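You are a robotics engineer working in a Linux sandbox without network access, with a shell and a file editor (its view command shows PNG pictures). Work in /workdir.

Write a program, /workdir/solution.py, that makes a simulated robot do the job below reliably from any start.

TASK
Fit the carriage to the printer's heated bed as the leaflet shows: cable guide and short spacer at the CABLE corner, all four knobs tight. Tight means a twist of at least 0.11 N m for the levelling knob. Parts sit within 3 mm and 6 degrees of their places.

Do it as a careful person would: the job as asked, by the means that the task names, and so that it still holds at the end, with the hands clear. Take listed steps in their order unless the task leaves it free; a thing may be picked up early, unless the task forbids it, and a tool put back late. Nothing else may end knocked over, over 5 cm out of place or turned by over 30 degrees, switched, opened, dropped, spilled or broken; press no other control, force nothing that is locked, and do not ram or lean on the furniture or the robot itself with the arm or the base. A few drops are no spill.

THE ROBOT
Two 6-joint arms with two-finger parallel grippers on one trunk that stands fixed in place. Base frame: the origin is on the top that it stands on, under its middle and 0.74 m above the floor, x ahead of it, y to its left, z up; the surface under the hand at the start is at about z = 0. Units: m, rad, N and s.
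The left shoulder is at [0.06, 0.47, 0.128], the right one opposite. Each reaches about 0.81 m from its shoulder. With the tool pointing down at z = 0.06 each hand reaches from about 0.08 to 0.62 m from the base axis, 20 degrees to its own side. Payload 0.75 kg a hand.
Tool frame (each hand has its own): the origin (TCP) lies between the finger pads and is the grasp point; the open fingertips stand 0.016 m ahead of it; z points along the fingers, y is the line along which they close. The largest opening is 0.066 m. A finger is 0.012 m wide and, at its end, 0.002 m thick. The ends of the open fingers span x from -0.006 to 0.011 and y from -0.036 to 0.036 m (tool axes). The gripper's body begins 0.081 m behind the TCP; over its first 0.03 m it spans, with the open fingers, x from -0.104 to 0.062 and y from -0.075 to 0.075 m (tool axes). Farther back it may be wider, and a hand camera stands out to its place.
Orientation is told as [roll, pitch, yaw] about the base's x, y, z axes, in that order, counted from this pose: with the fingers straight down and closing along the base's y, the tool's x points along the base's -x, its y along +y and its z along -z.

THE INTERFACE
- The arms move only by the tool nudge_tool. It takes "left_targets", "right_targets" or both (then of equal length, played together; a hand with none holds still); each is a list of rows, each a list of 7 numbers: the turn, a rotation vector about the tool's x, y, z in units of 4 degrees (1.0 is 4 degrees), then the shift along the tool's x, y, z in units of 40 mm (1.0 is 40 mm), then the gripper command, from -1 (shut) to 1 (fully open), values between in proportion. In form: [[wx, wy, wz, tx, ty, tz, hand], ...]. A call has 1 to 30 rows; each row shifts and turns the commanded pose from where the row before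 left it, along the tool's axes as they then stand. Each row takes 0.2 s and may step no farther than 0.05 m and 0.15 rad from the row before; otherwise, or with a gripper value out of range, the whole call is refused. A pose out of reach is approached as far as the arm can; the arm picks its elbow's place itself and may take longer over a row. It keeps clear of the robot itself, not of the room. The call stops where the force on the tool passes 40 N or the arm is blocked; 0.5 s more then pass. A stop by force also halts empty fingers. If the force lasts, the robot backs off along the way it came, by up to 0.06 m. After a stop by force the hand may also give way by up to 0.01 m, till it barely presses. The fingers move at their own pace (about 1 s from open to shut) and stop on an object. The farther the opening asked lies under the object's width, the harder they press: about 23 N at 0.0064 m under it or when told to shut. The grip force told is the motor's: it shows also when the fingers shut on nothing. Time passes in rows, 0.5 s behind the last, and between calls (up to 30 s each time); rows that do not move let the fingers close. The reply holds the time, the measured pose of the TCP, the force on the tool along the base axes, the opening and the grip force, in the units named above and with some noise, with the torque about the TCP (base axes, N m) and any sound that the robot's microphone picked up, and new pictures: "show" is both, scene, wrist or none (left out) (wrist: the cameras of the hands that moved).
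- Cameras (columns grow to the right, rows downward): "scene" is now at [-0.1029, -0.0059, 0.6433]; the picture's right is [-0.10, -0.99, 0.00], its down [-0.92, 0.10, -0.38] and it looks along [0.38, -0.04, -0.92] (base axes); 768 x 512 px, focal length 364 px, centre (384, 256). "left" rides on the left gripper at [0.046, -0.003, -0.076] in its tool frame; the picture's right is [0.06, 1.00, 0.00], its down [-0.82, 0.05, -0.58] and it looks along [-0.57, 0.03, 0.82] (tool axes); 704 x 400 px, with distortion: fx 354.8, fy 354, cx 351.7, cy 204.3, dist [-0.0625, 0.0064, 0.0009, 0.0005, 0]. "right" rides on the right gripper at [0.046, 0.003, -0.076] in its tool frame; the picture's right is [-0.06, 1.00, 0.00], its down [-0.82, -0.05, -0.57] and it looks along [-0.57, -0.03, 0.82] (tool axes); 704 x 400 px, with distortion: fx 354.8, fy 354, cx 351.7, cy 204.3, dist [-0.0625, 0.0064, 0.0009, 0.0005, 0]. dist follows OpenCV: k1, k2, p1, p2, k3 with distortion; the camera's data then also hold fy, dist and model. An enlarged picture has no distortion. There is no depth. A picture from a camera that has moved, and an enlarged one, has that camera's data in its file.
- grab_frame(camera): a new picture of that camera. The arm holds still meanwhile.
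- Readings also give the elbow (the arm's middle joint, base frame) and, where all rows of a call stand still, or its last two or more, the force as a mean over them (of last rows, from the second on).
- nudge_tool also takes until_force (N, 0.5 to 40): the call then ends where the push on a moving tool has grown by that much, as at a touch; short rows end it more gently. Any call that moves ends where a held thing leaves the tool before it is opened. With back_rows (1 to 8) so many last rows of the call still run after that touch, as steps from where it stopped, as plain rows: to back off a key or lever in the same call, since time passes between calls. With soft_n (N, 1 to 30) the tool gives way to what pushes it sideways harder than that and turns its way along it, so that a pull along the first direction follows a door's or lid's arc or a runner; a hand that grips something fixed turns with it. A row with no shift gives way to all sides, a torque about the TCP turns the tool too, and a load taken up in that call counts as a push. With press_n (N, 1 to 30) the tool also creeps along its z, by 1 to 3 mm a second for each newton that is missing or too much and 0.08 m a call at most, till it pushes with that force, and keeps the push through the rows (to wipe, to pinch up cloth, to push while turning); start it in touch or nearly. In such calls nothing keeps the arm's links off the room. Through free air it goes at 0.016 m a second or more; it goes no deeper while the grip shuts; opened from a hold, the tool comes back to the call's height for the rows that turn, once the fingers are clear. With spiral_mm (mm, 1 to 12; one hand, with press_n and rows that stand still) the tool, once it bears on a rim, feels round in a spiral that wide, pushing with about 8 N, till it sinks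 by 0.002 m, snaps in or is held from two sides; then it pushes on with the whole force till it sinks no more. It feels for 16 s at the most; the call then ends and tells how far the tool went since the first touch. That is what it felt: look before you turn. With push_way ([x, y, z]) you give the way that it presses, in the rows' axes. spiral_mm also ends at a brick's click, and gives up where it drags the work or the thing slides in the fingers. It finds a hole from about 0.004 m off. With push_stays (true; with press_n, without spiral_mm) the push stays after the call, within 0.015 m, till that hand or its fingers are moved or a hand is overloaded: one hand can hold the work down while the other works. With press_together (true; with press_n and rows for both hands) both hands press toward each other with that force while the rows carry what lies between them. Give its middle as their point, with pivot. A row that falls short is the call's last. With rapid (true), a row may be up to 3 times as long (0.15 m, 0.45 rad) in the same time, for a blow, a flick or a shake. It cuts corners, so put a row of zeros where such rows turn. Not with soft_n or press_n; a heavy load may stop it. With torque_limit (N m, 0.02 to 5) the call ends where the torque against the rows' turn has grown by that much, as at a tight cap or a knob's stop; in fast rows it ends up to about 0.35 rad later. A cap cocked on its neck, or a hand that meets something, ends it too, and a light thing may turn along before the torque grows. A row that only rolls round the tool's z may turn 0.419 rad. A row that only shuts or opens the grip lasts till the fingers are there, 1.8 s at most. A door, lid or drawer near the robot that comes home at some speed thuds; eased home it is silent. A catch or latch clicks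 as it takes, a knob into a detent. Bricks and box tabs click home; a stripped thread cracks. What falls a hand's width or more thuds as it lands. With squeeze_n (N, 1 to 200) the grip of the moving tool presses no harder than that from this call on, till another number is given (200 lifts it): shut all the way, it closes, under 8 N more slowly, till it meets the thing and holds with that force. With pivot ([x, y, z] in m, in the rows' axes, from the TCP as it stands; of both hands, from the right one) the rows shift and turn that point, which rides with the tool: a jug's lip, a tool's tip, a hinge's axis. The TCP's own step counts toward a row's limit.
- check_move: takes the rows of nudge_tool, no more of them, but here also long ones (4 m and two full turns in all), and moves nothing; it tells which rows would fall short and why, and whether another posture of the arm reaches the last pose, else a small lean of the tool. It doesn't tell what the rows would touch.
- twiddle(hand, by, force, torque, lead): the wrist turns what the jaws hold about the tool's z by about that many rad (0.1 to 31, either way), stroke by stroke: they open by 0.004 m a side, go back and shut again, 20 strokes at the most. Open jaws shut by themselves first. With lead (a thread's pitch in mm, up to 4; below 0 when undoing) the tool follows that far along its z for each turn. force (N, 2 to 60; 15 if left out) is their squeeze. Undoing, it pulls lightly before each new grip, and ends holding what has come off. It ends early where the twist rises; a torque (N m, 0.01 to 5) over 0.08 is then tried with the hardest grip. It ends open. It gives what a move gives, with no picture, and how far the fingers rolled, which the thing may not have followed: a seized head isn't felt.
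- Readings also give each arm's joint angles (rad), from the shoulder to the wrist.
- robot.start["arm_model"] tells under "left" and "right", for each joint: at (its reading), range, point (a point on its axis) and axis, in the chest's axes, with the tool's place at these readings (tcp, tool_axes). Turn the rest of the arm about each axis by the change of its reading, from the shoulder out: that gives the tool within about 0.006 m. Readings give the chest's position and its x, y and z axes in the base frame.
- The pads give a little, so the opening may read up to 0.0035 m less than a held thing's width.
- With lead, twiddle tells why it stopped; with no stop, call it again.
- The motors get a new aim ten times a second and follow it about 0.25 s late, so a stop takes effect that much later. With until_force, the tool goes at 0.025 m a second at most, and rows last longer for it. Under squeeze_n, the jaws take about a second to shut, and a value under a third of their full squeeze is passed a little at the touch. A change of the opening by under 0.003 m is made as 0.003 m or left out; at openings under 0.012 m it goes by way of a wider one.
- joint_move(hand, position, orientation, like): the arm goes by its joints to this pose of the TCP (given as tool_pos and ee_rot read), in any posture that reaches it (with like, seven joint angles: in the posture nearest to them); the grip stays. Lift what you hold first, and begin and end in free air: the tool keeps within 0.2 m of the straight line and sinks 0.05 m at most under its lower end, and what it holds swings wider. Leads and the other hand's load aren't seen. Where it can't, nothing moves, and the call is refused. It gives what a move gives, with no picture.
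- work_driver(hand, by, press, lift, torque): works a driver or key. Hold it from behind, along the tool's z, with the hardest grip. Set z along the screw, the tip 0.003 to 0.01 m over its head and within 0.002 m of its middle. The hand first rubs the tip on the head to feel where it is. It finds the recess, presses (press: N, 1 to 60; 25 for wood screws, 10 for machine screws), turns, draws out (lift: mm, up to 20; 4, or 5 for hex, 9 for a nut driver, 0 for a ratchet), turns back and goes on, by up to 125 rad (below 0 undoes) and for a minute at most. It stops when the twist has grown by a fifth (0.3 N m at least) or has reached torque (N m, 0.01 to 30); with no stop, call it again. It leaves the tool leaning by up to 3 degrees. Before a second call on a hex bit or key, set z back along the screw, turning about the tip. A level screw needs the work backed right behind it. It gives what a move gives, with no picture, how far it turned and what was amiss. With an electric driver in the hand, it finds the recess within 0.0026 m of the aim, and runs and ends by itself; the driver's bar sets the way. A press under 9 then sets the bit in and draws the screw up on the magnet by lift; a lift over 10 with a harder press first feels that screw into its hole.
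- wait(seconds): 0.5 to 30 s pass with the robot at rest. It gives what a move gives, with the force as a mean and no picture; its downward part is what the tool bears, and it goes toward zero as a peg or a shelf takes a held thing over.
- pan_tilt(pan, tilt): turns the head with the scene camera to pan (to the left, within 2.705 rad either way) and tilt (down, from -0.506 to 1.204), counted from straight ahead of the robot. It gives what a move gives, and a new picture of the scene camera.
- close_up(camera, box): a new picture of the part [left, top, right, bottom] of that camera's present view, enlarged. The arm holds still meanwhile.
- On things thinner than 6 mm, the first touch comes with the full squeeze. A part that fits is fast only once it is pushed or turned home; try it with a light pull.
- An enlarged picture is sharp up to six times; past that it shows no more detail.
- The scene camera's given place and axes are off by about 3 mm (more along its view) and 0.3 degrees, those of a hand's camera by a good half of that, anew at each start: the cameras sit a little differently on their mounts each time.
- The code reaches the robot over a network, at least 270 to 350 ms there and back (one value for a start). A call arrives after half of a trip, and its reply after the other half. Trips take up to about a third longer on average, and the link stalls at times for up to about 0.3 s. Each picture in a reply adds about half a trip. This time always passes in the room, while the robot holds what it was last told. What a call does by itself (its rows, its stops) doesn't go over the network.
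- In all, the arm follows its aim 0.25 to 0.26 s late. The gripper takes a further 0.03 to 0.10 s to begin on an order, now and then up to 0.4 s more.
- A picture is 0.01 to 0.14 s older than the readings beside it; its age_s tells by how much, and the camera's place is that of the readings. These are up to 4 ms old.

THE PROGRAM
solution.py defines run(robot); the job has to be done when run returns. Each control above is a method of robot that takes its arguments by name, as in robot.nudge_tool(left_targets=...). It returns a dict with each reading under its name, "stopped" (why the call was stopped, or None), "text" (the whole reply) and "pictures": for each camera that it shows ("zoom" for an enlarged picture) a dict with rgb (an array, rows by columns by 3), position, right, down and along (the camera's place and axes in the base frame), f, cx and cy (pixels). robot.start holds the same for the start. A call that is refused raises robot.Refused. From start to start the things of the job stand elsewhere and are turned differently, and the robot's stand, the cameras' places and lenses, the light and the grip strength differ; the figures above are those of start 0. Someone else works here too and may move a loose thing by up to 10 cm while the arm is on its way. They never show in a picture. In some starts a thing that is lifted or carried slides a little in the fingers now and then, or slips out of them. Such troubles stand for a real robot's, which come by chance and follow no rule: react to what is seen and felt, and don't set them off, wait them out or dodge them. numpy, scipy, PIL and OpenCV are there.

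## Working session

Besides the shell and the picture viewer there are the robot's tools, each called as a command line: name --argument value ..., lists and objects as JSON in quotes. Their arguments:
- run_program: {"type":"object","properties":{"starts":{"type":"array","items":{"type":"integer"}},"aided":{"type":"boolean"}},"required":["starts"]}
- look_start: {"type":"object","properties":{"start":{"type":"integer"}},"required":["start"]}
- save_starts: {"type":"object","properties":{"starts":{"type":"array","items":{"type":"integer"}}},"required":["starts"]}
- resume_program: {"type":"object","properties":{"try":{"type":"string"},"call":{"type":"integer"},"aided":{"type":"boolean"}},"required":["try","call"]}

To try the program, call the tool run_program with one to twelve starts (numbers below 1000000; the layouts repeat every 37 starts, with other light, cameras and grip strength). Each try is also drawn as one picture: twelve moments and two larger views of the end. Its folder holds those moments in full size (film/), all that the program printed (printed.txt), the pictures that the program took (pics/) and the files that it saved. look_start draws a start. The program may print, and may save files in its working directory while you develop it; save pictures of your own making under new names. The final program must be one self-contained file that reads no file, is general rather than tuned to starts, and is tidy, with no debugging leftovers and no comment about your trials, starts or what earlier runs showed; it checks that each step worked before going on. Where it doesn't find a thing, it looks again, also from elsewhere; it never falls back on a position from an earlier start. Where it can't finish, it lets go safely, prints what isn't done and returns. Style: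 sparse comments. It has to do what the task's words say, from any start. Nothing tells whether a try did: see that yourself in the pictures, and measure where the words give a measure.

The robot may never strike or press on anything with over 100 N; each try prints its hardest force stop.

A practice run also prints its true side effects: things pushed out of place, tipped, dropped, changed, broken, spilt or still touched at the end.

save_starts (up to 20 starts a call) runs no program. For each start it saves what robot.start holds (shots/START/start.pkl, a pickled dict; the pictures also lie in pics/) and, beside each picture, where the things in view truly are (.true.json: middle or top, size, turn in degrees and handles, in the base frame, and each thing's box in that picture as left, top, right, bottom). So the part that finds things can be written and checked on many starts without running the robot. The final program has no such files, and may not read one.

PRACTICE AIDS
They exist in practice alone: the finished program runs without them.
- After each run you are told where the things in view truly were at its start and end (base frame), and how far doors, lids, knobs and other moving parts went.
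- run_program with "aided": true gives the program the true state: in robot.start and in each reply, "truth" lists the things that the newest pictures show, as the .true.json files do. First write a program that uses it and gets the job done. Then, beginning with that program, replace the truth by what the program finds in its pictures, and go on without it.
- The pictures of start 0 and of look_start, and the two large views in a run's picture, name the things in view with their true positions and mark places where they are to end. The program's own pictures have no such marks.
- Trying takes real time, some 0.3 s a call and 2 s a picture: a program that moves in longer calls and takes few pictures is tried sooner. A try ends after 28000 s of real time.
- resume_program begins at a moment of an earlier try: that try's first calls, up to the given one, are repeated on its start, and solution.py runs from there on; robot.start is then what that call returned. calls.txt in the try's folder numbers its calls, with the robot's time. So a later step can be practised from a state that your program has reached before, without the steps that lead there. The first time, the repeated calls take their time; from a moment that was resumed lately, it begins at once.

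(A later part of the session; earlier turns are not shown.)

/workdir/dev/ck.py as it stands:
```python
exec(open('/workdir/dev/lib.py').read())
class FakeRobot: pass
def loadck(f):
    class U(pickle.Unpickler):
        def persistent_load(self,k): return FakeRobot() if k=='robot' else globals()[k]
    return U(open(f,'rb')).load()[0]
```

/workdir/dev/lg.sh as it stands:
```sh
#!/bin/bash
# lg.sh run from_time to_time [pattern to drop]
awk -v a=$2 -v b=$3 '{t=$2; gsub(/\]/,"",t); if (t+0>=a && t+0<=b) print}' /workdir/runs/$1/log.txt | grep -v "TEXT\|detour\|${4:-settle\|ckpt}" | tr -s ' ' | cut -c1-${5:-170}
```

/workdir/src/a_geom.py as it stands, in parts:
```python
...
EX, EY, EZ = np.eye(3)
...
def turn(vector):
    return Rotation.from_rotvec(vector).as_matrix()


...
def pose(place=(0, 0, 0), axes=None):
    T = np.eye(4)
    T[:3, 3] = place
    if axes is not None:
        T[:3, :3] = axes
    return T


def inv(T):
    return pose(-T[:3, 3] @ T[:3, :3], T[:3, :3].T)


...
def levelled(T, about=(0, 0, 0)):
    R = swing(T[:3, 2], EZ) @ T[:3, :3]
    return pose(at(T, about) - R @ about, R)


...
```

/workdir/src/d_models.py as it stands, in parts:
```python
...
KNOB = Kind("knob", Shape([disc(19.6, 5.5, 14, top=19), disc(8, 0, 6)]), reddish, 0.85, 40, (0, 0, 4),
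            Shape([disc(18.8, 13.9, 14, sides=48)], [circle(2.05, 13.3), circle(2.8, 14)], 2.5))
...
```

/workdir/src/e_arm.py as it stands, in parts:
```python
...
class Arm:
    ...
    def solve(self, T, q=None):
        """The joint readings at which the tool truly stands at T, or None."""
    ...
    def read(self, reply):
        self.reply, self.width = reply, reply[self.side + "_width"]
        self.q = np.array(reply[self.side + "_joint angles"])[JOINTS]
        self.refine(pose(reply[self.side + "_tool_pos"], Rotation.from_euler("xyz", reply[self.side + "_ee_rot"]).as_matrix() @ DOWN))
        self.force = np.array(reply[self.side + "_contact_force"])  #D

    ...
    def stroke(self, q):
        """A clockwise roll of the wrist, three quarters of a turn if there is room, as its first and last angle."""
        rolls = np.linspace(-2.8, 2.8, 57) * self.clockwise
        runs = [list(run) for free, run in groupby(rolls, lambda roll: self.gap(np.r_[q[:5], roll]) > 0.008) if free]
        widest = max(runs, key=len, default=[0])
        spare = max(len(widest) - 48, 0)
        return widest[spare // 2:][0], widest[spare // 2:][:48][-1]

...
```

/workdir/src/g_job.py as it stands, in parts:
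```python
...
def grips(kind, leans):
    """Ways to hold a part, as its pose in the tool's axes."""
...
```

run_program --starts '[2,3,4,6,7,8,9,10,11,19]' --aided true

```text
start 2: the program ran to its end; ended at 1550 s after 776 calls; force stops 0; side effects: none; picture: runs/017_start2/film.png
truly, at the start (base frame, m): heated bed middle [0.244, -0.032, 0.019], turned -91.0 degrees; cable guide middle [0.293, 0.285, 0.018], turned -90.0 degrees; short spacer middle [0.192, 0.289, 0.015], turned 121.0 degrees; long spacer middle [0.23, 0.238, 0.017], turned -90.0 degrees; long spacer middle [0.203, 0.191, 0.017], turned -180.0 degrees; long spacer middle [0.231, 0.151, 0.017], turned 22.0 degrees; bed carriage middle [0.228, -0.269, 0.018], turned -103.0 degrees; levelling knob middle [0.047, 0.199, 0.007], turned 163.0 degrees; levelling knob middle [0.151, 0.229, 0.015], turned 145.0 degrees; levelling knob middle [0.164, 0.129, 0.015], turned -111.0 degrees; levelling knob middle [0.31, 0.202, 0.015], turned 36.0 degrees; leaflet middle [0.496, -0.073, 0.133], turned -96.0 degrees; spacer board middle [0.23, 0.215, 0.006], turned -90.0 degrees; carriage board middle [0.228, -0.269, 0.004], turned -103.0 degrees
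truly, at the end (base frame, m): heated bed middle [0.234, -0.028, 0.019], turned -92.0 degrees; cable guide middle [0.328, 0.044, 0.01], turned -92.0 degrees; long spacer middle [0.306, -0.106, 0.013], turned 57.0 degrees; bed carriage middle [0.234, -0.027, 0.032], turned -92.0 degrees; levelling knob middle [0.306, -0.106, 0.033], turned 177.0 degrees; levelling knob middle [0.156, -0.1, 0.033], turned 55.0 degrees; levelling knob middle [0.312, 0.044, 0.033], turned 140.0 degrees; levelling knob middle [0.162, 0.05, 0.033], turned -22.0 degrees; carriage board middle [0.228, -0.269, 0.004], turned -103.0 degrees; model kit box middle [0.52, -0.48, 0.035], turned -96.0 degrees; spacer board middle [0.23, 0.215, 0.006], turned -90.0 degrees
[1550] undone []
[1550] real 3031

start 3: the program ran to its end; ended at 899 s after 487 calls; force stops 0; side effects: none; picture: runs/017_start3/film.png
truly, at the start (base frame, m): heated bed middle [0.243, 0.022, 0.019], turned -93.0 degrees; cable guide middle [0.299, 0.342, 0.018], turned -95.0 degrees; short spacer middle [0.236, 0.353, 0.015], turned -95.0 degrees; long spacer middle [0.21, 0.309, 0.017], turned 105.0 degrees; long spacer middle [0.241, 0.243, 0.017], turned -50.0 degrees; long spacer middle [0.255, 0.168, 0.017], turned -28.0 degrees; bed carriage middle [0.225, -0.296, 0.018], turned 120.0 degrees; levelling knob middle [-0.021, 0.223, 0.007], turned 43.0 degrees; levelling knob middle [0.076, 0.229, 0.007], turned 101.0 degrees; levelling knob middle [0.173, 0.205, 0.015], turned -71.0 degrees; levelling knob middle [0.288, 0.209, 0.015], turned -95.0 degrees; leaflet middle [0.483, -0.061, 0.133], turned -91.0 degrees; spacer board middle [0.23, 0.278, 0.006], turned -95.0 degrees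; carriage board middle [0.212, -0.266, 0.004], turned -86.0 degrees
truly, at the end (base frame, m): heated bed middle [0.24, 0.025, 0.019], turned -92.0 degrees; cable guide middle [0.334, 0.097, 0.01], turned -92.0 degrees; long spacer middle [0.312, -0.053, 0.014], turned 65.0 degrees; long spacer middle [0.168, 0.102, 0.014], turned -14.0 degrees; bed carriage middle [0.24, 0.025, 0.033], turned 88.0 degrees; levelling knob middle [-0.021, 0.223, 0.007], turned 43.0 degrees; levelling knob middle [0.076, 0.229, 0.007], turned 101.0 degrees; levelling knob middle [0.318, 0.097, 0.033], turned -175.0 degrees; levelling knob middle [0.163, -0.048, 0.038], turned -174.0 degrees; spacer board middle [0.23, 0.278, 0.006], turned -95.0 degrees; carriage board middle [0.212, -0.266, 0.004], turned -86.0 degrees; model kit box middle [0.52, -0.43, 0.035], turned -96.0 degrees
[539] Looking again: the knob is not in the fingers.
[830] Looking again: there is no room to turn the knob.
[841] Looking again: there is no room to turn the knob.
[846] Looking again: there is no room to turn the knob.
[852] Looking again: there is no room to turn the knob.
[858] Looking again: there is no room to turn the knob.
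[863] Looking again: there is no room to turn the knob.
[869] Looking again: there is no room to turn the knob.
[874] Looking again: there is no room to turn the knob.
[880] Looking again: there is no room to turn the knob.
[886] Looking again: there is no room to turn the knob.
[891] Looking again: there is no room to turn the knob.
[897] Looking again: there is no room to turn the knob.
[897] undone ['tighten the last knob fitted', 'fit a knob', 'fit a knob']
[897] real 1671

start 4: the program ran to its end; ended at 2310 s after 1159 calls; force stops 6, the hardest at 47 N; side effects: none; picture: runs/017_start4/film.png
truly, at the start (base frame, m): heated bed middle [0.325, -0.08, 0.019], turned -90.0 degrees; cable guide middle [0.378, 0.274, 0.016], turned -35.0 degrees; short spacer middle [0.33, 0.24, 0.015], turned -90.0 degrees; long spacer middle [0.33, 0.188, 0.017], turned -90.0 degrees; long spacer middle [0.299, 0.166, 0.017], turned -10.0 degrees; long spacer middle [0.306, 0.044, 0.009], turned 79.0 degrees; bed carriage middle [0.268, -0.334, 0.018], turned 177.0 degrees; levelling knob middle [0.103, 0.227, 0.007], turned -90.0 degrees; levelling knob middle [0.22, 0.184, 0.009], turned 123.0 degrees; levelling knob middle [0.236, 0.097, 0.015], turned -11.0 degrees; levelling knob middle [0.392, 0.12, 0.015], turned -90.0 degrees; spacer board middle [0.33, 0.165, 0.006], turned -90.0 degrees; leaflet middle [0.611, -0.099, 0.133], turned -90.0 degrees; carriage board middle [0.337, -0.366, 0.004], turned -100.0 degrees
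truly, at the end (base frame, m): heated bed middle [0.294, -0.09, 0.019], turned -91.0 degrees; long spacer middle [0.368, -0.166, 0.013], turned 79.0 degrees; long spacer middle [0.218, -0.164, 0.013], turned -30.0 degrees; bed carriage middle [0.293, -0.091, 0.032], turned 89.0 degrees; levelling knob middle [0.22, -0.015, 0.033], turned -98.0 degrees; levelling knob middle [0.218, -0.165, 0.033], turned 143.0 degrees; levelling knob middle [0.368, -0.166, 0.033], turned -166.0 degrees; levelling knob middle [0.37, -0.016, 0.033], turned 144.0 degrees; carriage board middle [0.337, -0.366, 0.004], turned -100.0 degrees; spacer board middle [0.33, 0.165, 0.006], turned -90.0 degrees; model kit box middle [0.62, -0.53, 0.035], turned -96.0 degrees
[1280] Looking again: the knob does not go on.
[1301]    STOPPED stopped in row 9 (right hand): the force on the tool passed its limit at 47 N (the readings are from after the stop); the commanded pose is now the measured one :: lead [37.23 71.11 22.92 13.37  3.38 50.41]
[1305]    STOPPED stopped in row 8 (right hand): the force on the tool passed its limit at 43 N (the readings are from after the stop); the commanded pose is now the measured one :: lead [36.25 74.19 28.11 18.53 -4.3  55.95]
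[1308]    STOPPED stopped in row 8 (right hand): the force on the tool passed its limit at 47 N (the readings are from after the stop); the commanded pose is now the measured one :: lead [38.15 76.23 30.98 19.89 -1.29 57.89]
[1312]    STOPPED stopped in row 8 (right hand): the force on the tool passed its limit at 42 N (the readings are from after the stop); the commanded pose is now the measured one :: lead [37.96 75.95 32.11 19.74  1.44 60.51]
[1315]    STOPPED stopped in row 8 (right hand): the force on the tool passed its limit at 40 N (the readings are from after the stop); the commanded pose is now the measured one :: lead [33.45 79.62 31.14 17.13 -7.53 58.98]
[1326] Looking again: the knob is not where it was seen.
[1390]    STOPPED stopped in row 1 (left hand): the force on the tool passed its limit at 40 N (the readings are from after the stop); the commanded pose is now the measured one :: lead [ 9.07 12.47  8.29  9.36 -0.39 -3.25]
[1510]    STOPPED None :: lead [  -0.4   -18.46    5.89  314.33   -6.38 -319.43]
[1515]    STOPPED None :: lead [    5.77   -25.07   -12.73  3049.98  -212.38 -3067.54]
[1516] Looking again: the right arm is blocked on its way.
[2310] undone []
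[2310] real 4528

start 6: the program ran to its end; ended at 1536 s after 751 calls; force stops 0; side effects: none; picture: runs/017_start6/film.png
truly, at the start (base frame, m): heated bed middle [0.284, -0.047, 0.019], turned -92.0 degrees; cable guide middle [0.352, 0.306, 0.016], turned 5.0 degrees; short spacer middle [0.302, 0.315, 0.015], turned 77.0 degrees; long spacer middle [0.274, 0.247, 0.017], turned -89.0 degrees; long spacer middle [0.253, 0.184, 0.017], turned -89.0 degrees; long spacer middle [0.287, 0.122, 0.017], turned -160.0 degrees; bed carriage middle [0.294, -0.294, 0.018], turned -104.0 degrees; levelling knob middle [0.207, 0.297, 0.015], turned -89.0 degrees; levelling knob middle [0.116, 0.217, 0.007], turned 8.0 degrees; levelling knob middle [0.224, 0.121, 0.015], turned -136.0 degrees; levelling knob middle [0.337, 0.18, 0.015], turned -89.0 degrees; spacer board middle [0.274, 0.224, 0.006], turned -89.0 degrees; leaflet middle [0.566, 0.005, 0.133], turned -92.0 degrees; carriage board middle [0.256, -0.296, 0.004], turned -98.0 degrees
truly, at the end (base frame, m): heated bed middle [0.279, -0.046, 0.019], turned -92.0 degrees; cable guide middle [0.372, 0.026, 0.01], turned -92.0 degrees; long spacer middle [0.352, -0.123, 0.013], turned -65.0 degrees; bed carriage middle [0.279, -0.045, 0.032], turned -92.0 degrees; levelling knob middle [0.202, -0.118, 0.033], turned 152.0 degrees; levelling knob middle [0.352, -0.123, 0.033], turned 0.0 degrees; levelling knob middle [0.356, 0.027, 0.033], turned 88.0 degrees; levelling knob middle [0.206, 0.032, 0.033], turned -142.0 degrees; carriage board middle [0.256, -0.296, 0.004], turned -98.0 degrees; spacer board middle [0.274, 0.224, 0.006], turned -89.0 degrees; model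 kit box middle [0.57, -0.48, 0.035], turned -96.0 degrees
[1536] undone []
[1536] real 3001

start 7: the program ran to its end; ended at 1648 s after 812 calls; force stops 0; side effects: none; picture: runs/017_start7/film.png
truly, at the start (base frame, m): heated bed middle [0.277, -0.035, 0.019], turned -89.0 degrees; cable guide middle [0.373, 0.347, 0.011], turned -140.0 degrees; short spacer middle [0.23, 0.303, 0.015], turned 147.0 degrees; long spacer middle [0.28, 0.238, 0.017], turned -90.0 degrees; long spacer middle [0.28, 0.186, 0.017], turned -90.0 degrees; long spacer middle [0.306, 0.096, 0.009], turned 45.0 degrees; bed carriage middle [0.267, -0.311, 0.018], turned -20.0 degrees; levelling knob middle [0.123, 0.298, 0.007], turned -136.0 degrees; levelling knob middle [0.215, 0.215, 0.015], turned -90.0 degrees; levelling knob middle [0.166, 0.131, 0.008], turned -70.0 degrees; levelling knob middle [0.342, 0.17, 0.015], turned -90.0 degrees; spacer board middle [0.28, 0.215, 0.006], turned -90.0 degrees; leaflet middle [0.556, 0.022, 0.133], turned -90.0 degrees; carriage board middle [0.28, -0.304, 0.004], turned -85.0 degrees
truly, at the end (base frame, m): heated bed middle [0.27, -0.034, 0.019], turned -90.0 degrees; cable guide middle [0.361, 0.041, 0.01], turned -90.0 degrees; bed carriage middle [0.269, -0.034, 0.032], turned -90.0 degrees; levelling knob middle [0.345, 0.041, 0.033], turned 80.0 degrees; levelling knob middle [0.195, -0.109, 0.033], turned 171.0 degrees; levelling knob middle [0.345, -0.109, 0.033], turned 43.0 degrees; levelling knob middle [0.195, 0.041, 0.033], turned -114.0 degrees; carriage board middle [0.28, -0.304, 0.004], turned -85.0 degrees; spacer board middle [0.277, 0.213, 0.006], turned -90.0 degrees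; model kit box middle [0.57, -0.48, 0.035], turned -96.0 degrees
[158] Looking again: the short spacer is not where it was seen.
[1648] undone []
[1648] real 3166

start 8: the program ran to its end; ended at 1685 s after 789 calls; force stops 1, the hardest at 40 N; side effects: none; picture: runs/017_start8/film.png
truly, at the start (base frame, m): heated bed middle [0.231, 0.005, 0.019], turned -93.0 degrees; cable guide middle [0.303, 0.352, 0.018], turned -154.0 degrees; short spacer middle [0.23, 0.34, 0.015], turned -90.0 degrees; long spacer middle [0.276, 0.279, 0.017], turned 129.0 degrees; long spacer middle [0.211, 0.228, 0.017], turned -145.0 degrees; long spacer middle [0.253, 0.142, 0.009], turned -71.0 degrees; bed carriage middle [0.194, -0.277, 0.018], turned -20.0 degrees; levelling knob middle [0.165, 0.34, 0.015], turned -90.0 degrees; levelling knob middle [0.122, 0.277, 0.012], turned 26.0 degrees; levelling knob middle [0.165, 0.19, 0.015], turned -90.0 degrees; levelling knob middle [0.292, 0.22, 0.015], turned -90.0 degrees; leaflet middle [0.495, -0.032, 0.133], turned -85.0 degrees; spacer board middle [0.23, 0.265, 0.006], turned -90.0 degrees; carriage board middle [0.229, -0.254, 0.004], turned -107.0 degrees
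truly, at the end (base frame, m): heated bed middle [0.223, 0.006, 0.019], turned -93.0 degrees; long spacer middle [0.293, -0.073, 0.013], turned -117.0 degrees; long spacer middle [0.144, -0.065, 0.013], turned -139.0 degrees; bed carriage middle [0.222, 0.007, 0.032], turned -93.0 degrees; levelling knob middle [0.144, -0.065, 0.033], turned 177.0 degrees; levelling knob middle [0.293, -0.073, 0.033], turned 109.0 degrees; levelling knob middle [0.301, 0.077, 0.033], turned 134.0 degrees; levelling knob middle [0.152, 0.085, 0.033], turned -132.0 degrees; spacer board middle [0.23, 0.265, 0.006], turned -90.0 degrees; carriage board middle [0.229, -0.254, 0.004], turned -107.0 degrees; model kit box middle [0.52, -0.43, 0.035], turned -96.0 degrees
[241]    STOPPED stopped in row 1 (left hand): the force on the tool passed its limit at 40 N (the readings are from after the stop); the commanded pose is now the measured one :: lead [ -8.2   -0.03  -0.15   5.67  -3.87 -16.23]
[598] Looking again: the knob is not where it was seen.
[1685] undone []
[1685] real 3159

start 9: the program ran to its end; ended at 1681 s after 811 calls; force stops 0; side effects: none; picture: runs/017_start9/film.png
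truly, at the start (base frame, m): heated bed middle [0.308, -0.026, 0.019], turned -88.0 degrees; cable guide middle [0.378, 0.28, 0.016], turned 138.0 degrees; short spacer middle [0.28, 0.29, 0.015], turned -90.0 degrees; long spacer middle [0.28, 0.238, 0.017], turned -90.0 degrees; long spacer middle [0.28, 0.203, 0.017], turned 108.0 degrees; long spacer middle [0.248, 0.164, 0.017], turned -178.0 degrees; bed carriage middle [0.311, -0.334, 0.018], turned 17.0 degrees; levelling knob middle [0.097, 0.25, 0.007], turned -173.0 degrees; levelling knob middle [0.167, 0.218, 0.008], turned 66.0 degrees; levelling knob middle [0.091, 0.151, 0.007], turned 22.0 degrees; levelling knob middle [0.342, 0.17, 0.015], turned -90.0 degrees; leaflet middle [0.56, 0.027, 0.133], turned -86.0 degrees; spacer board middle [0.28, 0.215, 0.006], turned -90.0 degrees; carriage board middle [0.259, -0.308, 0.004], turned -79.0 degrees
truly, at the end (base frame, m): heated bed middle [0.301, -0.024, 0.019], turned -88.0 degrees; cable guide middle [0.39, 0.053, 0.01], turned -88.0 degrees; long spacer middle [0.378, -0.097, 0.013], turned 147.0 degrees; long spacer middle [0.224, 0.049, 0.013], turned -159.0 degrees; bed carriage middle [0.301, -0.023, 0.032], turned -88.0 degrees; levelling knob middle [0.224, 0.049, 0.033], turned 172.0 degrees; levelling knob middle [0.228, -0.101, 0.033], turned -106.0 degrees; levelling knob middle [0.378, -0.097, 0.033], turned -166.0 degrees; levelling knob middle [0.374, 0.053, 0.033], turned 128.0 degrees; carriage board middle [0.259, -0.308, 0.004], turned -79.0 degrees; spacer board middle [0.28, 0.215, 0.006], turned -90.0 degrees; model kit box middle [0.57, -0.48, 0.035], turned -96.0 degrees
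[147] Looking again: the short spacer is not where it was seen.
[1681] undone []
[1681] real 3203

start 10: the program ran to its end; ended at 1776 s after 818 calls; force stops 0; side effects: none; picture: runs/017_start10/film.png
truly, at the start (base frame, m): heated bed middle [0.309, -0.084, 0.019], turned 1.0 degrees; cable guide middle [0.394, 0.235, 0.018], turned -90.0 degrees; short spacer middle [0.33, 0.24, 0.015], turned -90.0 degrees; long spacer middle [0.33, 0.188, 0.017], turned -90.0 degrees; long spacer middle [0.33, 0.136, 0.017], turned -90.0 degrees; long spacer middle [0.356, 0.058, 0.017], turned -72.0 degrees; bed carriage middle [0.304, -0.367, 0.018], turned 9.0 degrees; levelling knob middle [0.24, 0.247, 0.015], turned 44.0 degrees; levelling knob middle [0.111, 0.168, 0.007], turned -94.0 degrees; levelling knob middle [0.238, 0.091, 0.015], turned 45.0 degrees; levelling knob middle [0.428, 0.145, 0.015], turned 120.0 degrees; spacer board middle [0.33, 0.165, 0.006], turned -90.0 degrees; carriage board middle [0.338, -0.331, 0.004], turned -103.0 degrees; leaflet middle [0.613, -0.093, 0.133], turned -94.0 degrees
truly, at the end (base frame, m): heated bed middle [0.302, -0.096, 0.019], turned 1.0 degrees; cable guide middle [0.225, -0.006, 0.01], turned 3.0 degrees; long spacer middle [0.375, -0.019, 0.013], turned -134.0 degrees; long spacer middle [0.378, -0.169, 0.013], turned 142.0 degrees; bed carriage middle [0.302, -0.096, 0.032], turned 1.0 degrees; levelling knob middle [0.378, -0.169, 0.033], turned -109.0 degrees; levelling knob middle [0.376, -0.019, 0.033], turned 1.0 degrees; levelling knob middle [0.226, -0.022, 0.033], turned 13.0 degrees; levelling knob middle [0.228, -0.172, 0.033], turned 55.0 degrees;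 carriage board middle [0.338, -0.331, 0.004], turned -103.0 degrees; spacer board middle [0.33, 0.165, 0.006], turned -90.0 degrees; model kit box middle [0.62, -0.53, 0.035], turned -96.0 degrees
[1776] undone []
[1776] real 3380

start 11: the program ran to its end; ended at 1597 s after 771 calls; force stops 0; side effects: none; picture: runs/017_start11/film.png
truly, at the start (base frame, m): heated bed middle [0.274, -0.044, 0.019], turned -90.0 degrees; cable guide middle [0.363, 0.271, 0.018], turned -100.0 degrees; short spacer middle [0.307, 0.318, 0.015], turned -37.0 degrees; long spacer middle [0.274, 0.247, 0.017], turned 170.0 degrees; long spacer middle [0.318, 0.206, 0.017], turned 179.0 degrees; long spacer middle [0.255, 0.126, 0.017], turned -50.0 degrees; bed carriage middle [0.218, -0.301, 0.018], turned 148.0 degrees; levelling knob middle [0.238, 0.299, 0.015], turned -100.0 degrees; levelling knob middle [0.195, 0.229, 0.015], turned -75.0 degrees; levelling knob middle [0.168, 0.144, 0.012], turned -172.0 degrees; levelling knob middle [0.374, 0.145, 0.015], turned 154.0 degrees; spacer board middle [0.289, 0.214, 0.006], turned -100.0 degrees; leaflet middle [0.551, 0.081, 0.133], turned -86.0 degrees; carriage board middle [0.266, -0.285, 0.004], turned -88.0 degrees
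truly, at the end (base frame, m): heated bed middle [0.266, -0.044, 0.019], turned -92.0 degrees; cable guide middle [0.36, 0.027, 0.01], turned -91.0 degrees; bed carriage middle [0.266, -0.045, 0.032], turned 88.0 degrees; levelling knob middle [0.344, 0.028, 0.033], turned 111.0 degrees; levelling knob middle [0.338, -0.122, 0.033], turned -88.0 degrees; levelling knob middle [0.189, -0.117, 0.033], turned -158.0 degrees; levelling knob middle [0.194, 0.033, 0.033], turned 103.0 degrees; carriage board middle [0.266, -0.285, 0.004], turned -88.0 degrees; spacer board middle [0.289, 0.214, 0.006], turned -100.0 degrees; model kit box middle [0.57, -0.48, 0.035], turned -96.0 degrees
[1596] undone []
[1596] real 3118

start 19: the program ran to its end; ended at 1621 s after 763 calls; force stops 0; side effects: none; picture: runs/017_start19/film.png
truly, at the start (base frame, m): heated bed middle [0.218, 0.005, 0.019], turned -1.0 degrees; cable guide middle [0.259, 0.377, 0.014], turned -151.0 degrees; short spacer middle [0.222, 0.335, 0.015], turned -86.0 degrees; long spacer middle [0.226, 0.283, 0.017], turned -86.0 degrees; long spacer middle [0.229, 0.231, 0.017], turned -86.0 degrees; long spacer middle [0.233, 0.179, 0.017], turned -86.0 degrees; bed carriage middle [0.236, -0.267, 0.018], turned 133.0 degrees; levelling knob middle [0.071, 0.232, 0.007], turned -139.0 degrees; levelling knob middle [0.175, 0.254, 0.015], turned -78.0 degrees; levelling knob middle [0.179, 0.163, 0.015], turned 12.0 degrees; levelling knob middle [0.292, 0.219, 0.015], turned -86.0 degrees; model kit box middle [0.52, -0.43, 0.035], turned -96.0 degrees; carriage board middle [0.218, -0.265, 0.004], turned -62.0 degrees; spacer board middle [0.227, 0.26, 0.006],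 turned -86.0 degrees; leaflet middle [0.491, 0.124, 0.133], turned -87.0 degrees
truly, at the end (base frame, m): heated bed middle [0.21, 0.005, 0.019], turned 0.0 degrees; cable guide middle [0.135, 0.096, 0.01], turned 0.0 degrees; short spacer middle [0.135, 0.081, 0.015], turned -125.0 degrees; long spacer middle [0.284, -0.07, 0.013], turned -62.0 degrees; long spacer middle [0.134, -0.07, 0.013], turned -168.0 degrees; bed carriage middle [0.209, 0.005, 0.032], turned 180.0 degrees; levelling knob middle [0.285, 0.08, 0.033], turned 125.0 degrees; levelling knob middle [0.135, 0.081, 0.033], turned -111.0 degrees; levelling knob middle [0.134, -0.069, 0.033], turned -103.0 degrees; levelling knob middle [0.284, -0.07, 0.033], turned 8.0 degrees; carriage board middle [0.218, -0.265, 0.004], turned -62.0 degrees; spacer board middle [0.227, 0.26, 0.006], turned -86.0 degrees; model kit box middle [0.52, -0.43, 0.035], turned -96.0 degrees; leaflet middle [0.491, 0.124, 0.133], turned -87.0 degrees
[1621] undone []
[1621] real 3213
```

```bash
cd /workdir; dev/lg.sh 017_start3 440 845 'settle\|slide\|knob at\|long spacer at\|guide at\|stroke miss\|rolled\|sight held' 170 | head -70
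```

```text
[236 442] entry long spacer short 0.0 at [-0.48 -0.06 0.02 -5.84 4.12 4.02]
[240 448] sight bed 1 1 [0.92 0.9 0.99 0. 0. ] moved [-0.41 -0.85 -0.1 ] [0.05 0.5 0.03]
[241 448] placed long spacer 0.77 off [-0.65 0.37 0.76] [0.19 0.08 0.01]
[242 450] ckpt 5 False call 242
[245 458] spot carriage 1.03 [ 224.57 -294.63 8.51] tilt 0.4 moved [-0.45 -3.98 0.5 ]
[245 458] carriage by right cost 1.08 lean 0.00 direct True
[250 467] spot carriage 0.92 [ 224.51 -294.85 8.1 ] tilt 0.2 moved [-0.08 -0.18 -0.41]
[250 467] pick miss [ 0.72 0.42 19.41]
[254 474] gripped 0.0174 held [ 3.55 0. 16.3 ] tilt 0.0
[259 480] sight bed 1 1 [0.82 0.71 0.67 0.3 0. ] moved [ 0.52 -6.96 -0.47] [-0.23 0.19 0.33]
[264 489] sight bed 0 1 [0.92 0.18 0.94 0. 0. ] moved [-1.27 0.39 0.7 ] [ 0.07 -0.29 -0.03]
[264 489] line up 0 miss [-1.7 -0.03 -2.41] [-0.36 -0.12 -0.09]
[268 496] sight bed 0 1 [0.92 0. 0.95 0. 0. ] moved [-0.14 0. 0.16] [-0.05 0. -0.07]
[268 496] line up 1 miss [-0.25 0.39 0.16] [ 0.01 -0.03 0.01]
[271 502] entry carriage short 0.8 at [-0.31 0.67 0.8 0.35 -1.62 0.66]
[275 507] sight bed 1 1 [0.88 0.84 0.96 0. 0.75] moved [ 0.49 0.16 -0.8 ] [-0.16 0.06 0.02]
[276 507] placed carriage 0.90 off [-0.23 1.07 -0.71] [-0.4 -0.24 0.11]
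[277 510] ckpt 6 False call 277
[281 524] spot knob 1.01 [180.78 207.18 9.99] tilt 0.2 moved [ 6.86 -2.86 0.99]
[281 524] knob by left cost 0.01 lean 0.00 direct True
[285 530] spot knob 0.84 [180.65 206.56 9.22] tilt 0.2 moved [-0.15 -0.57 -0.76]
[285 530] pick miss [ 0.49 -0.85 17.75]
[289 537] gripped 0.0388 held [ 0.09 0. 15.75] tilt 0.2
[290 539] TROUBLE the knob is not in the fingers
[296 548] bed [ 0.24 0.03 -0. 0. 0. -1.62] [0.97 0.94 0.97 0. 0.78]
[300 556] spot knob 1.02 [180.3 208.89 10. ] tilt 0.2 moved [ 7.18 -2.87 1. ]
[300 556] knob by left cost 0.01 lean 0.00 direct True
[307 571] spot knob 0.86 [179.91 208.53 9.09] tilt 0.1 moved [-0.37 -0.37 -0.9 ]
[307 571] pick miss [ 0.27 -0.32 16.25]
[311 578] gripped 0.0384 held [-0.44 0. 15.61] tilt 0.4
[316 584] sight bed 1 1 [0.91 0.62 0.69 0.48 0.76] moved [5.71 4.41 0.4 ] [-0.05 -0. -0.12]
[320 592] line up 0 miss [ 0.21 -0.21 1.02] [-0.05 -0.38 -0.08]
[322 596] entry knob short 0.4 at [-0.05 0.87 0.44 0.1 -8.28 -0.38]
[326 601] sight bed 1 1 [0.91 0.61 0.73 0. 0.77] moved [ 0. -0.56 0. ] [ 0.01 0.02 -0.05]
[327 601] placed knob 0.82 off [-0.11 0.58 0.13] [-0.38 0.11 0.04]
[328 603] ckpt 7 True call 328
[328 603] tighten left stroke 2.4 -2.3
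[331 614] spot knob 0.98 [325.7 93.38 32.28] tilt 0.3 moved [0.83 0.49 0.88]
[335 620] spot knob 0.85 [325.89 93.63 32.11] tilt 0.5 moved [ 0.19 0.29 -0.23]
[335 620] pick miss [ 0.61 -0.98 16.28]
[339 626] spot knob 0.85 [325.78 93.34 32.05] tilt 0.5 moved [-0.11 -0.19 -0.18]
[345 644] spot knob 0.82 [324.52 94.05 31.45] tilt 0.4 moved [-1.18 0.81 -0.72]
[352 660] spot knob 0.86 [324.75 95.57 30.84] tilt 0.6 moved [ 0.23 1.6 -0.71]
[359 676] spot knob 0.86 [323.14 96.51 30.3 ] tilt 0.4 moved [-1.6 1.1 -0.7]
[365 693] spot knob 0.86 [323.36 96.26 29.87] tilt 0.5 moved [ 0.17 -0.2 -0.47]
[371 708] spot knob 0.84 [323.52 96.12 29.38] tilt 0.5 moved [ 0.17 -0.04 -0.59]
[377 727] spot knob 0.85 [323.81 96.31 28.68] tilt 0.7 moved [ 0.41 0.24 -0.81]
[383 742] spot knob 0.87 [323.84 96.16 28.5 ] tilt 0.3 moved [ 0.02 0.07 -0.36]
[389 758] spot knob 0.88 [323.7 96.45 27.71] tilt 0.3 moved [-0.18 0.29 -0.78]
[392 763] STOPPED stopped in row 6 (left hand): the torque grew by the amount asked; the commanded pose is now the measured one :: lead [ 1.31 -17.04 -8.05 -0.04 0.07 -37
[393 765] snug q6 -1.438 lead 25 twist 0.171 idle 0 F [-5. 6.7 -0.6]
[394 767] snug q6 -1.382 lead 20 twist 0.189 idle 0 F [-1.5 1. -0.1]
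[395 768] snug q6 -1.338 lead 26 twist 0.232 idle 0 F [ 1.7 -3.3 1.4]
[396 770] snug q6 -1.297 lead 35 twist 0.272 idle 0 F [-1.7 1.7 -0.7]
[401 778] ckpt 7 False call 401
[403 781] spot knob 1.01 [295.02 208.54 11.17] tilt 0.2 moved [ 6.57 -4.6 2.17]
[403 781] knob by left cost 0.01 lean 0.00 direct True
[407 787] spot knob 0.82 [295.03 208.31 9.68] tilt 0.2 moved [-0.04 -0.25 -1.45]
[407 787] pick miss [ 0.8 -0.74 18.31]
[411 795] gripped 0.0384 held [ 1.55 0. 15.61] tilt 0.2
[416 802] sight bed 1 1 [0.78 0.71 0.5 0. 0.84] moved [-2.91 -0.79 -1.05] [0.31 0.03 0.47]
[423 819] line up 0 miss [-0.45 0.11 -1.34] [ 0.11 0.22 -0.04]
[425 823] entry knob short 0.7 at [0.1 0.14 0.66 1.12 2.99 0.51]
[429 827] sight bed 1 1 [0.82 0.8 0.84 0. 0.71] moved [ 0.54 -0.38 0.22] [-0.26 -0.3 0.11]
[430 827] placed knob 0.81 off [-0.23 0.16 0.36] [-0.27 0.49 -0.05]
[431 830] ckpt 8 True call 431
[431 830] TROUBLE there is no room to turn the knob
[436 841] bed [ 0.24 0.03 -0. 0. 0. -1.61] [0.94 0.94 0.97 0. 0.78]
[437 841] TROUBLE there is no room to turn the knob
```

View /workdir/runs/017_start3/film.png

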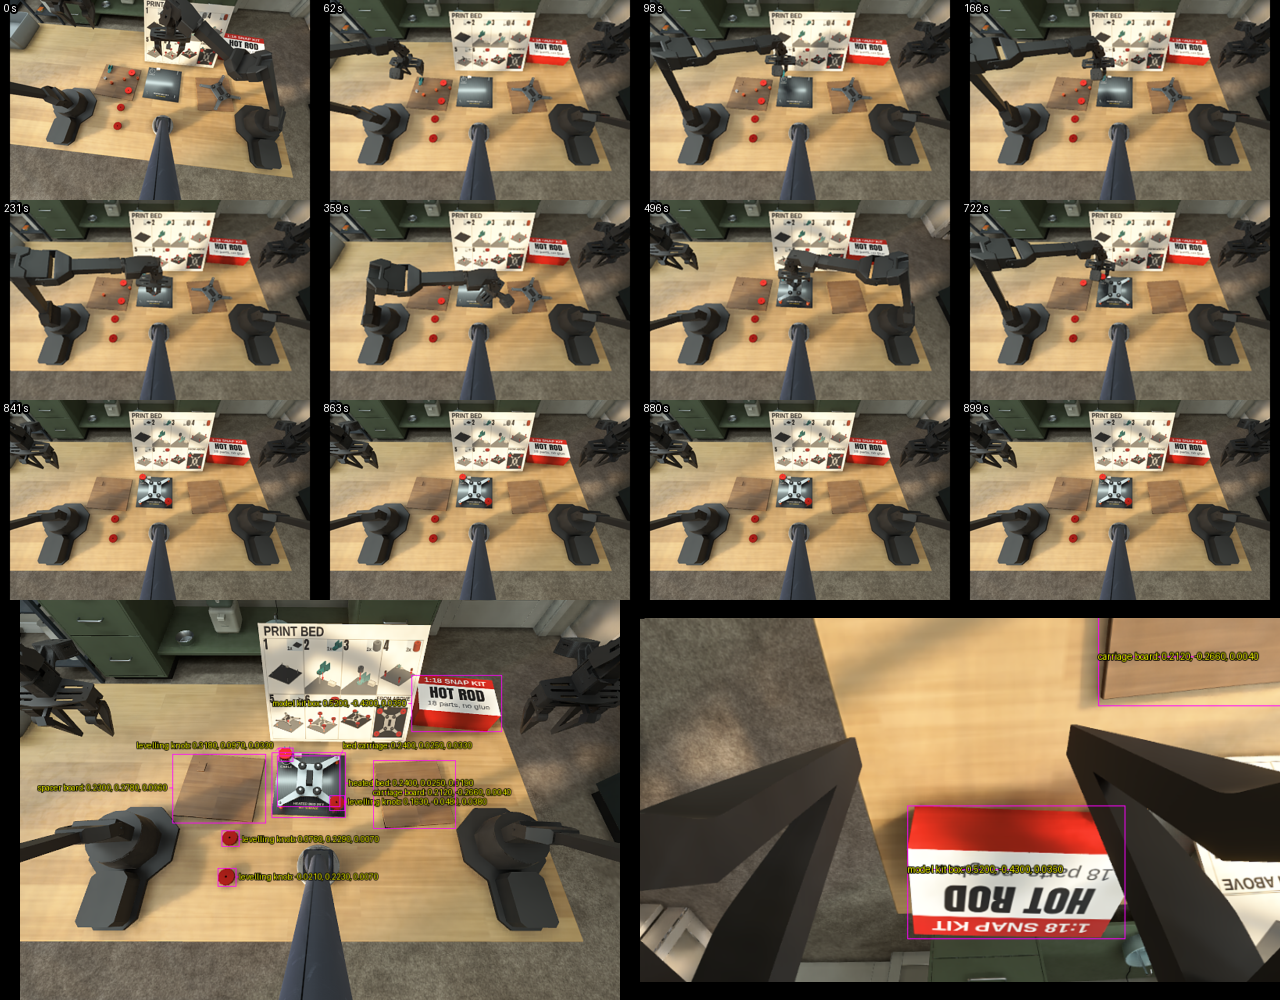

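```bash
cd /workdir && ls ckpt | grep '^3_' | tr '\n' ' '; cat > /tmp/a.py <<'E'
exec(open('/workdir/dev/ck.py').read())
job=loadck(sorted(glob.glob('/workdir/ckpt/3_8*.pkl'))[0])
seat=job.fitted[-1][1]; arm=job.arms[1]
held, T = next(grips(KNOB, [0])), levelled(job.bed @ seat)
for y in (0,0.5,1):
    q=arm.solve(T@pose(axes=turn(EZ*y)) @ inv(held)); print(q, q is not None and arm.stroke(q))
E
python3 /tmp/a.py; dev/lg.sh 017_start4 700 1520 'settle\|slide\|knob at\|long spacer at\|guide at\|stroke miss\|rolled\|sight held\|spot knob 0.8\|snug' 170 | cut -c1-190 | head -120
```

```text
3_116.5.pkl 3_197.8.pkl 3_314.4.pkl 3_33.8.pkl 3_392.2.pkl 3_450.5.pkl 3_510.0.pkl 3_58.2.pkl 3_603.3.pkl 3_777.9.pkl 3_830.0.pkl None False
[1.324 0.374 1.66  0.01  1.084 2.442] (np.float64(-2.4), np.float64(2.3))
[1.324 0.374 1.66  0.01  1.084 1.942] (np.float64(-2.4), np.float64(2.3))
[391 700] sight bed 1 1 [0.91 0.9 0.99 0. 0. ] moved [ 0.4 -0.46 -0.03] [0.14 0.33 0.15]
[392 700] placed long spacer 0.79 off [-0.55 0.12 0.67] [ 0.13 -0.02 -0.06]
[393 702] ckpt 5 False call 393
[396 712] spot carriage 1.03 [ 275.73 -331.12 8.11] tilt 0.3 moved [7.28 0.33 0.11]
[396 712] carriage by right cost 1.10 lean 0.00 direct True
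[402 724] spot carriage 0.94 [ 275.45 -331.35 7.75] tilt 0.3 moved [-0.3 -0.24 -0.33]
[402 724] pick miss [ 1.41 0.33 18.39]
[404 727] spot carriage 0.93 [ 275.72 -331.25 7.72] tilt 0.3 moved [ 0.26 0.12 -0.04]
[404 727] pick miss [-0.14 -0.4 17.71]
[408 734] gripped 0.0174 held [ 2.87 0. 15.05] tilt 0.1
[413 741] sight bed 1 1 [0.85 0.57 0.62 0.38 0. ] moved [-5.16 2.52 0.92] [0.11 0.49 0.73]
[418 750] sight bed 0 1 [0.9 0. 0.96 0. 0. ] moved [ 0.11 0. -0.14] [-0.06 -0.36 -0.31]
[418 750] line up 0 miss [-0.2 -0.04 -1.19] [ 0.16 -0.2 0.29]
[421 756] entry carriage short -0.1 at [-0.1 0.41 -0.04 7.2 -1.9 3.8 ]
[425 761] sight bed 1 1 [0.88 0.86 0.96 0. 0.84] moved [-0.02 -0.15 -0.23] [-0.18 0.09 -0. ]
[426 761] placed carriage 0.89 off [ 0.3 0.47 -0.27] [-0.25 -0.21 0.1 ]
[427 764] ckpt 6 False call 427
[429 765] spot carriage 0.96 [327.69 -76.71 21.21] tilt 0.3 moved [-0.84 0.99 -0.64]
[433 771] spot carriage 0.92 [328.12 -77.65 21.5 ] tilt 0.2 moved [ 0.41 -0.93 0.29]
[433 771] pick miss [-0.26 -0.9 17.87]
[446 797] bed [ 0.3 -0.09 -0. 0. -0. -1.57] [0.97 0.92 0.98 0. 0.75]
[448 801] ckpt 6 False call 448
[450 805] spot knob 1.02 [393.81 118.88 10.35] tilt 0.6 moved [ 5.32 -4.47 1.35]
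[450 805] knob by left cost 3.01 lean 0.00 direct False
[455 814] pick miss [ 0.86 0.57 19.09]
[459 821] gripped 0.0378 held [-0.43 0. 14.38] tilt 0.0
[461 823] rest 0.76 of 12 [-0.07 0. 0. ]
[464 828] sight bed 1 1 [0.88 0.72 0.94 0.42 0.63] moved [ 3.82 3.11 -1.07] [-0.17 -0.03 -0.38]
[475 857] spot knob 1.02 [307.76 -18.82 6.58] tilt 0.2 moved [1.4 2.46 1.63]
[475 857] knob by right cost 0.08 lean 0.00 direct True
[481 869] pick miss [ 0.71 -0.17 18.49]
[485 875] gripped 0.0387 held [ 0.46 0. 14.44] tilt 0.1
[490 881] sight bed 1 1 [0.77 0.6 0. 0.27 0.8 ] moved [-6.6 1.65 0.93] [ 0.55 -0.16 0.72]
[493 886] line up 0 miss [ 0.01 0.11 -1.01] [-0.01 0.22 -0.09]
[496 891] entry knob short 0.9 at [ 0.5 -0.27 0.9 0.71 2.25 -2.37]
[500 896] sight bed 1 1 [0.8 0.77 0.76 0. 0.74] moved [-0.58 0.17 -0.43] [ 0.09 -0.13 0.1 ]
[501 896] placed knob 0.86 off [ 0.77 -0.51 1.3 ] [-0.14 0.6 -0.34]
[502 899] ckpt 7 True call 502
[502 899] tighten right stroke -2.4 2.3
[504 906] spot knob 0.98 [384.02 -11.57 32.34] tilt 0.8 moved [0.01 0.29 2.22]
[508 912] pick miss [ 0.06 1.41 15.96]
[566 1070] STOPPED stopped in row 5 (right hand): the torque grew by the amount asked; the commanded pose is now the measured one :: lead [ -0.56 -22.48 -10.46 0.61 3.36 
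[578 1090] ckpt 7 False call 578
[581 1102] spot knob 1.01 [223.25 183.82 4.32] tilt 14.0 moved [ 8.37 -0.54 -4.89]
[581 1102] knob by left cost 3.51 lean 0.00 direct False
[586 1111] pick miss [-0.58 -0.22 17.12]
[590 1119] gripped 0.0387 held [ 1.79 0. 14.99] tilt 0.4
[592 1121] rest 1.06 of 12 [-0.07 0. 0. ]
[595 1127] sight bed 1 1 [0.89 0.71 0.89 0.16 0.58] moved [ 5.29 -5.16 0.97] [-0.57 0.28 -0.3 ]
[607 1158] spot knob 1.02 [304.71 -17.93 6.23] tilt 0.4 moved [1.44 3.05 1.12]
[607 1158] knob by right cost 0.08 lean 0.00 direct True
[611 1164] pick miss [-0.84 0.4 17.45]
[615 1171] gripped 0.0378 held [-0.19 0. 14.49] tilt 0.1
[620 1176] sight bed 1 1 [0.91 0.83 0.86 0. 0.86] moved [-3.66 3.84 0.16] [0.07 0.07 0.69]
[625 1187] line up 0 miss [-0.21 -0.57 0.71] [ 0.02 -0.27 0.03]
[627 1191] entry knob short 5.8 at [ 3.3 -1.62 5.83 -6.24 -22.53 -0.06]
[631 1194] sight bed 1 1 [0.89 0.83 0.86 0. 0.86] moved [ 0.89 -0.58 0.33] [ 0.19 0.07 -0.08]
[635 1202] line up 0 miss [-0.12 0.12 -0.19] [ 0.01 -0.19 -0.08]
[637 1206] entry knob short 6.2 at [ 3.43 -0.37 6.23 -5.54 -21.4 -0.17]
[641 1209] sight bed 1 1 [0.93 0.83 0.93 0. 0.84] moved [0.29 0.14 0.05] [-0.13 -0.18 -0.06]
[645 1217] line up 0 miss [ 0.06 -0.53 0.52] [ 0.31 0.22 -0.12]
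[647 1221] entry knob short 4.3 at [ 0.79 -1.11 4.3 0.48 -11.26 2.25]
[651 1224] sight bed 1 1 [0.94 0.86 0.95 0. 0.74] moved [-0.37 -0.17 0.03] [-0.27 -0.13 -0.2 ]
[655 1232] line up 0 miss [0.42 0.02 0.26] [-0.16 -0.06 -0.13]
[657 1236] entry knob short 4.2 at [ 5.76 -0.54 4.25 -6.51 -24.99 -1.21]
[661 1240] sight bed 1 1 [0.9 0.86 0.91 0. 0.73] moved [-0.05 0.18 0.06] [ 0.18 0.06 -0.04]
[664 1246] line up 0 miss [ 4.58 0.54 -3.22] [3.54 1.48 0.03]
[666 1249] line up 1 miss [ 0.03 -0.66 -0.2 ] [-0.07 -0.03 -0.19]
[668 1253] entry knob short 3.6 at [ 4.63 -2.24 3.67 -2.79 -16.97 1.42]
[672 1256] sight bed 1 1 [0.91 0.89 0.96 0. 0.78] moved [0.47 0.5 0.42] [0.09 0.16 0.04]
[679 1274] line up 0 miss [-0.56 0.32 0.35] [ 1.47 1.35 -0.37]
[681 1278] entry knob short 4.1 at [ 3.41 1.6 4.33 18.62 -3.5 7.48]
[682 1280] TROUBLE the knob does not go on
[687 1288] bed [ 0.3 -0.09 -0. -0. -0. -1.57] [0.93 0.75 0.98 0. 0.75]
[688 1288] rest inf of 12 None
[691 1301] STOPPED stopped in row 9 (right hand): the force on the tool passed its limit at 47 N (the readings are from after the stop); the commanded pose is now the mea
[693 1305] STOPPED stopped in row 8 (right hand): the force on the tool passed its limit at 43 N (the readings are from after the stop); the commanded pose is now the mea
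[695 1308] STOPPED stopped in row 8 (right hand): the force on the tool passed its limit at 47 N (the readings are from after the stop); the commanded pose is now the mea
[697 1312] STOPPED stopped in row 8 (right hand): the force on the tool passed its limit at 42 N (the readings are from after the stop); the commanded pose is now the mea
[699 1315] STOPPED stopped in row 8 (right hand): the force on the tool passed its limit at 40 N (the readings are from after the stop); the commanded pose is now the mea
[706 1326] TROUBLE the knob is not where it was seen
[711 1335] bed [ 0.3 -0.09 -0. -0.01 0. -1.57] [0.93 0.6 0.83 0. 0.76]
[714 1341] spot knob 1.01 [237.72 96.88 10.17] tilt 0.1 moved [ 4.22 -2.78 1.17]
[714 1341] knob by left cost 3.00 lean 0.00 direct False
[720 1353] spot knob 0.79 [237.94 96.77 9.22] tilt 0.0 moved [ 0.19 -0.11 -0.85]
[720 1353] pick miss [-0.26 0.01 17.24]
[724 1360] gripped 0.0384 held [-0.08 0. 14.32] tilt 0.2
[726 1362] rest 0.78 of 12 [-0.07 0. 0. ]
[729 1366] sight bed 1 1 [0.88 0.69 0.68 0.26 0.64] moved [ 4.06 2.04 -0.45] [-0.08 -0.08 -0.18]
[738 1390] STOPPED stopped in row 1 (left hand): the force on the tool passed its limit at 40 N (the readings are from after the stop); the commanded pose is now the meas
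[744 1406] spot knob 0.93 [297.97 -11.78 20.08] tilt 0.2 moved [-5.4 6.18 5.11]
[744 1406] knob by right cost 0.01 lean 0.00 direct True
[753 1426] spot knob 0.74 [296.07 -14.39 13.06] tilt 10.7 moved [-2.49 -1.49 -7.11]
[753 1426] pick miss [ 1.23 0.03 21.46]
[757 1433] gripped 0.0381 held [ 2.64 0. 14.53] tilt 7.1
[762 1439] sight bed 1 1 [0.89 0.83 0.89 0. 0.86] moved [-3.29 4.16 0.38] [ 0.16 -0.19 0.63]
[768 1453] line up 0 miss [ 0.2 -0.36 -0.89] [ 0.05 0.3 -0.04]
[770 1456] entry knob short 2.6 at [-0.3 1.17 2.55 5.73 6.84 -3.66]
[774 1459] sight bed 1 1 [0.92 0.82 0.91 0. 0.79] moved [ 1.27 -1.52 0.08] [ 0.31 -0.11 -0.06]
[777 1465] line up 0 miss [0.55 0.11 1.99] [ 0.02 0.12 -0.1 ]
[779 1469] entry knob short 5.1 at [-0.87 4.09 5.09 16.87 6.19 -2.22]
[783 1472] sight bed 1 1 [0.91 0.86 0.95 0. 0.82] moved [0.14 0.68 0.02] [-0.4 0.26 -0.09]
[788 1484] line up 0 miss [-0.58 -0.15 -0.02] [0.07 0.1 0.05]
[790 1488] entry knob short 6.0 at [-1.66 4.21 6.12 26.18 8.07 6.95]
[794 1490] sight bed 1 1 [0.84 0.92 0.91 0. 0.75] moved [-0.05 -0.62 0.53] [-0.03 0.18 -0.16]
[798 1499] line up 0 miss [0.36 0.21 0.97] [ 0.08 -0.04 0.21]
[800 1502] entry knob short 5.3 at [-3.15 5.03 5.43 20.53 6.27 7.32]
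[804 1506] sight bed 1 1 [0.89 0.89 0.92 0. 0.81] moved [ 0.54 0.97 -0.55] [ 0.2 -0.07 0.14]
[805 1510] STOPPED None :: lead [ -0.4 -18.46 5.89 314.33 -6.38 -319.43]
[807 1515] STOPPED None :: lead [ 5.77 -25.07 -12.73 3049.98 -212.38 -3067.54]
[808 1516] TROUBLE the right arm is blocked on its way
```

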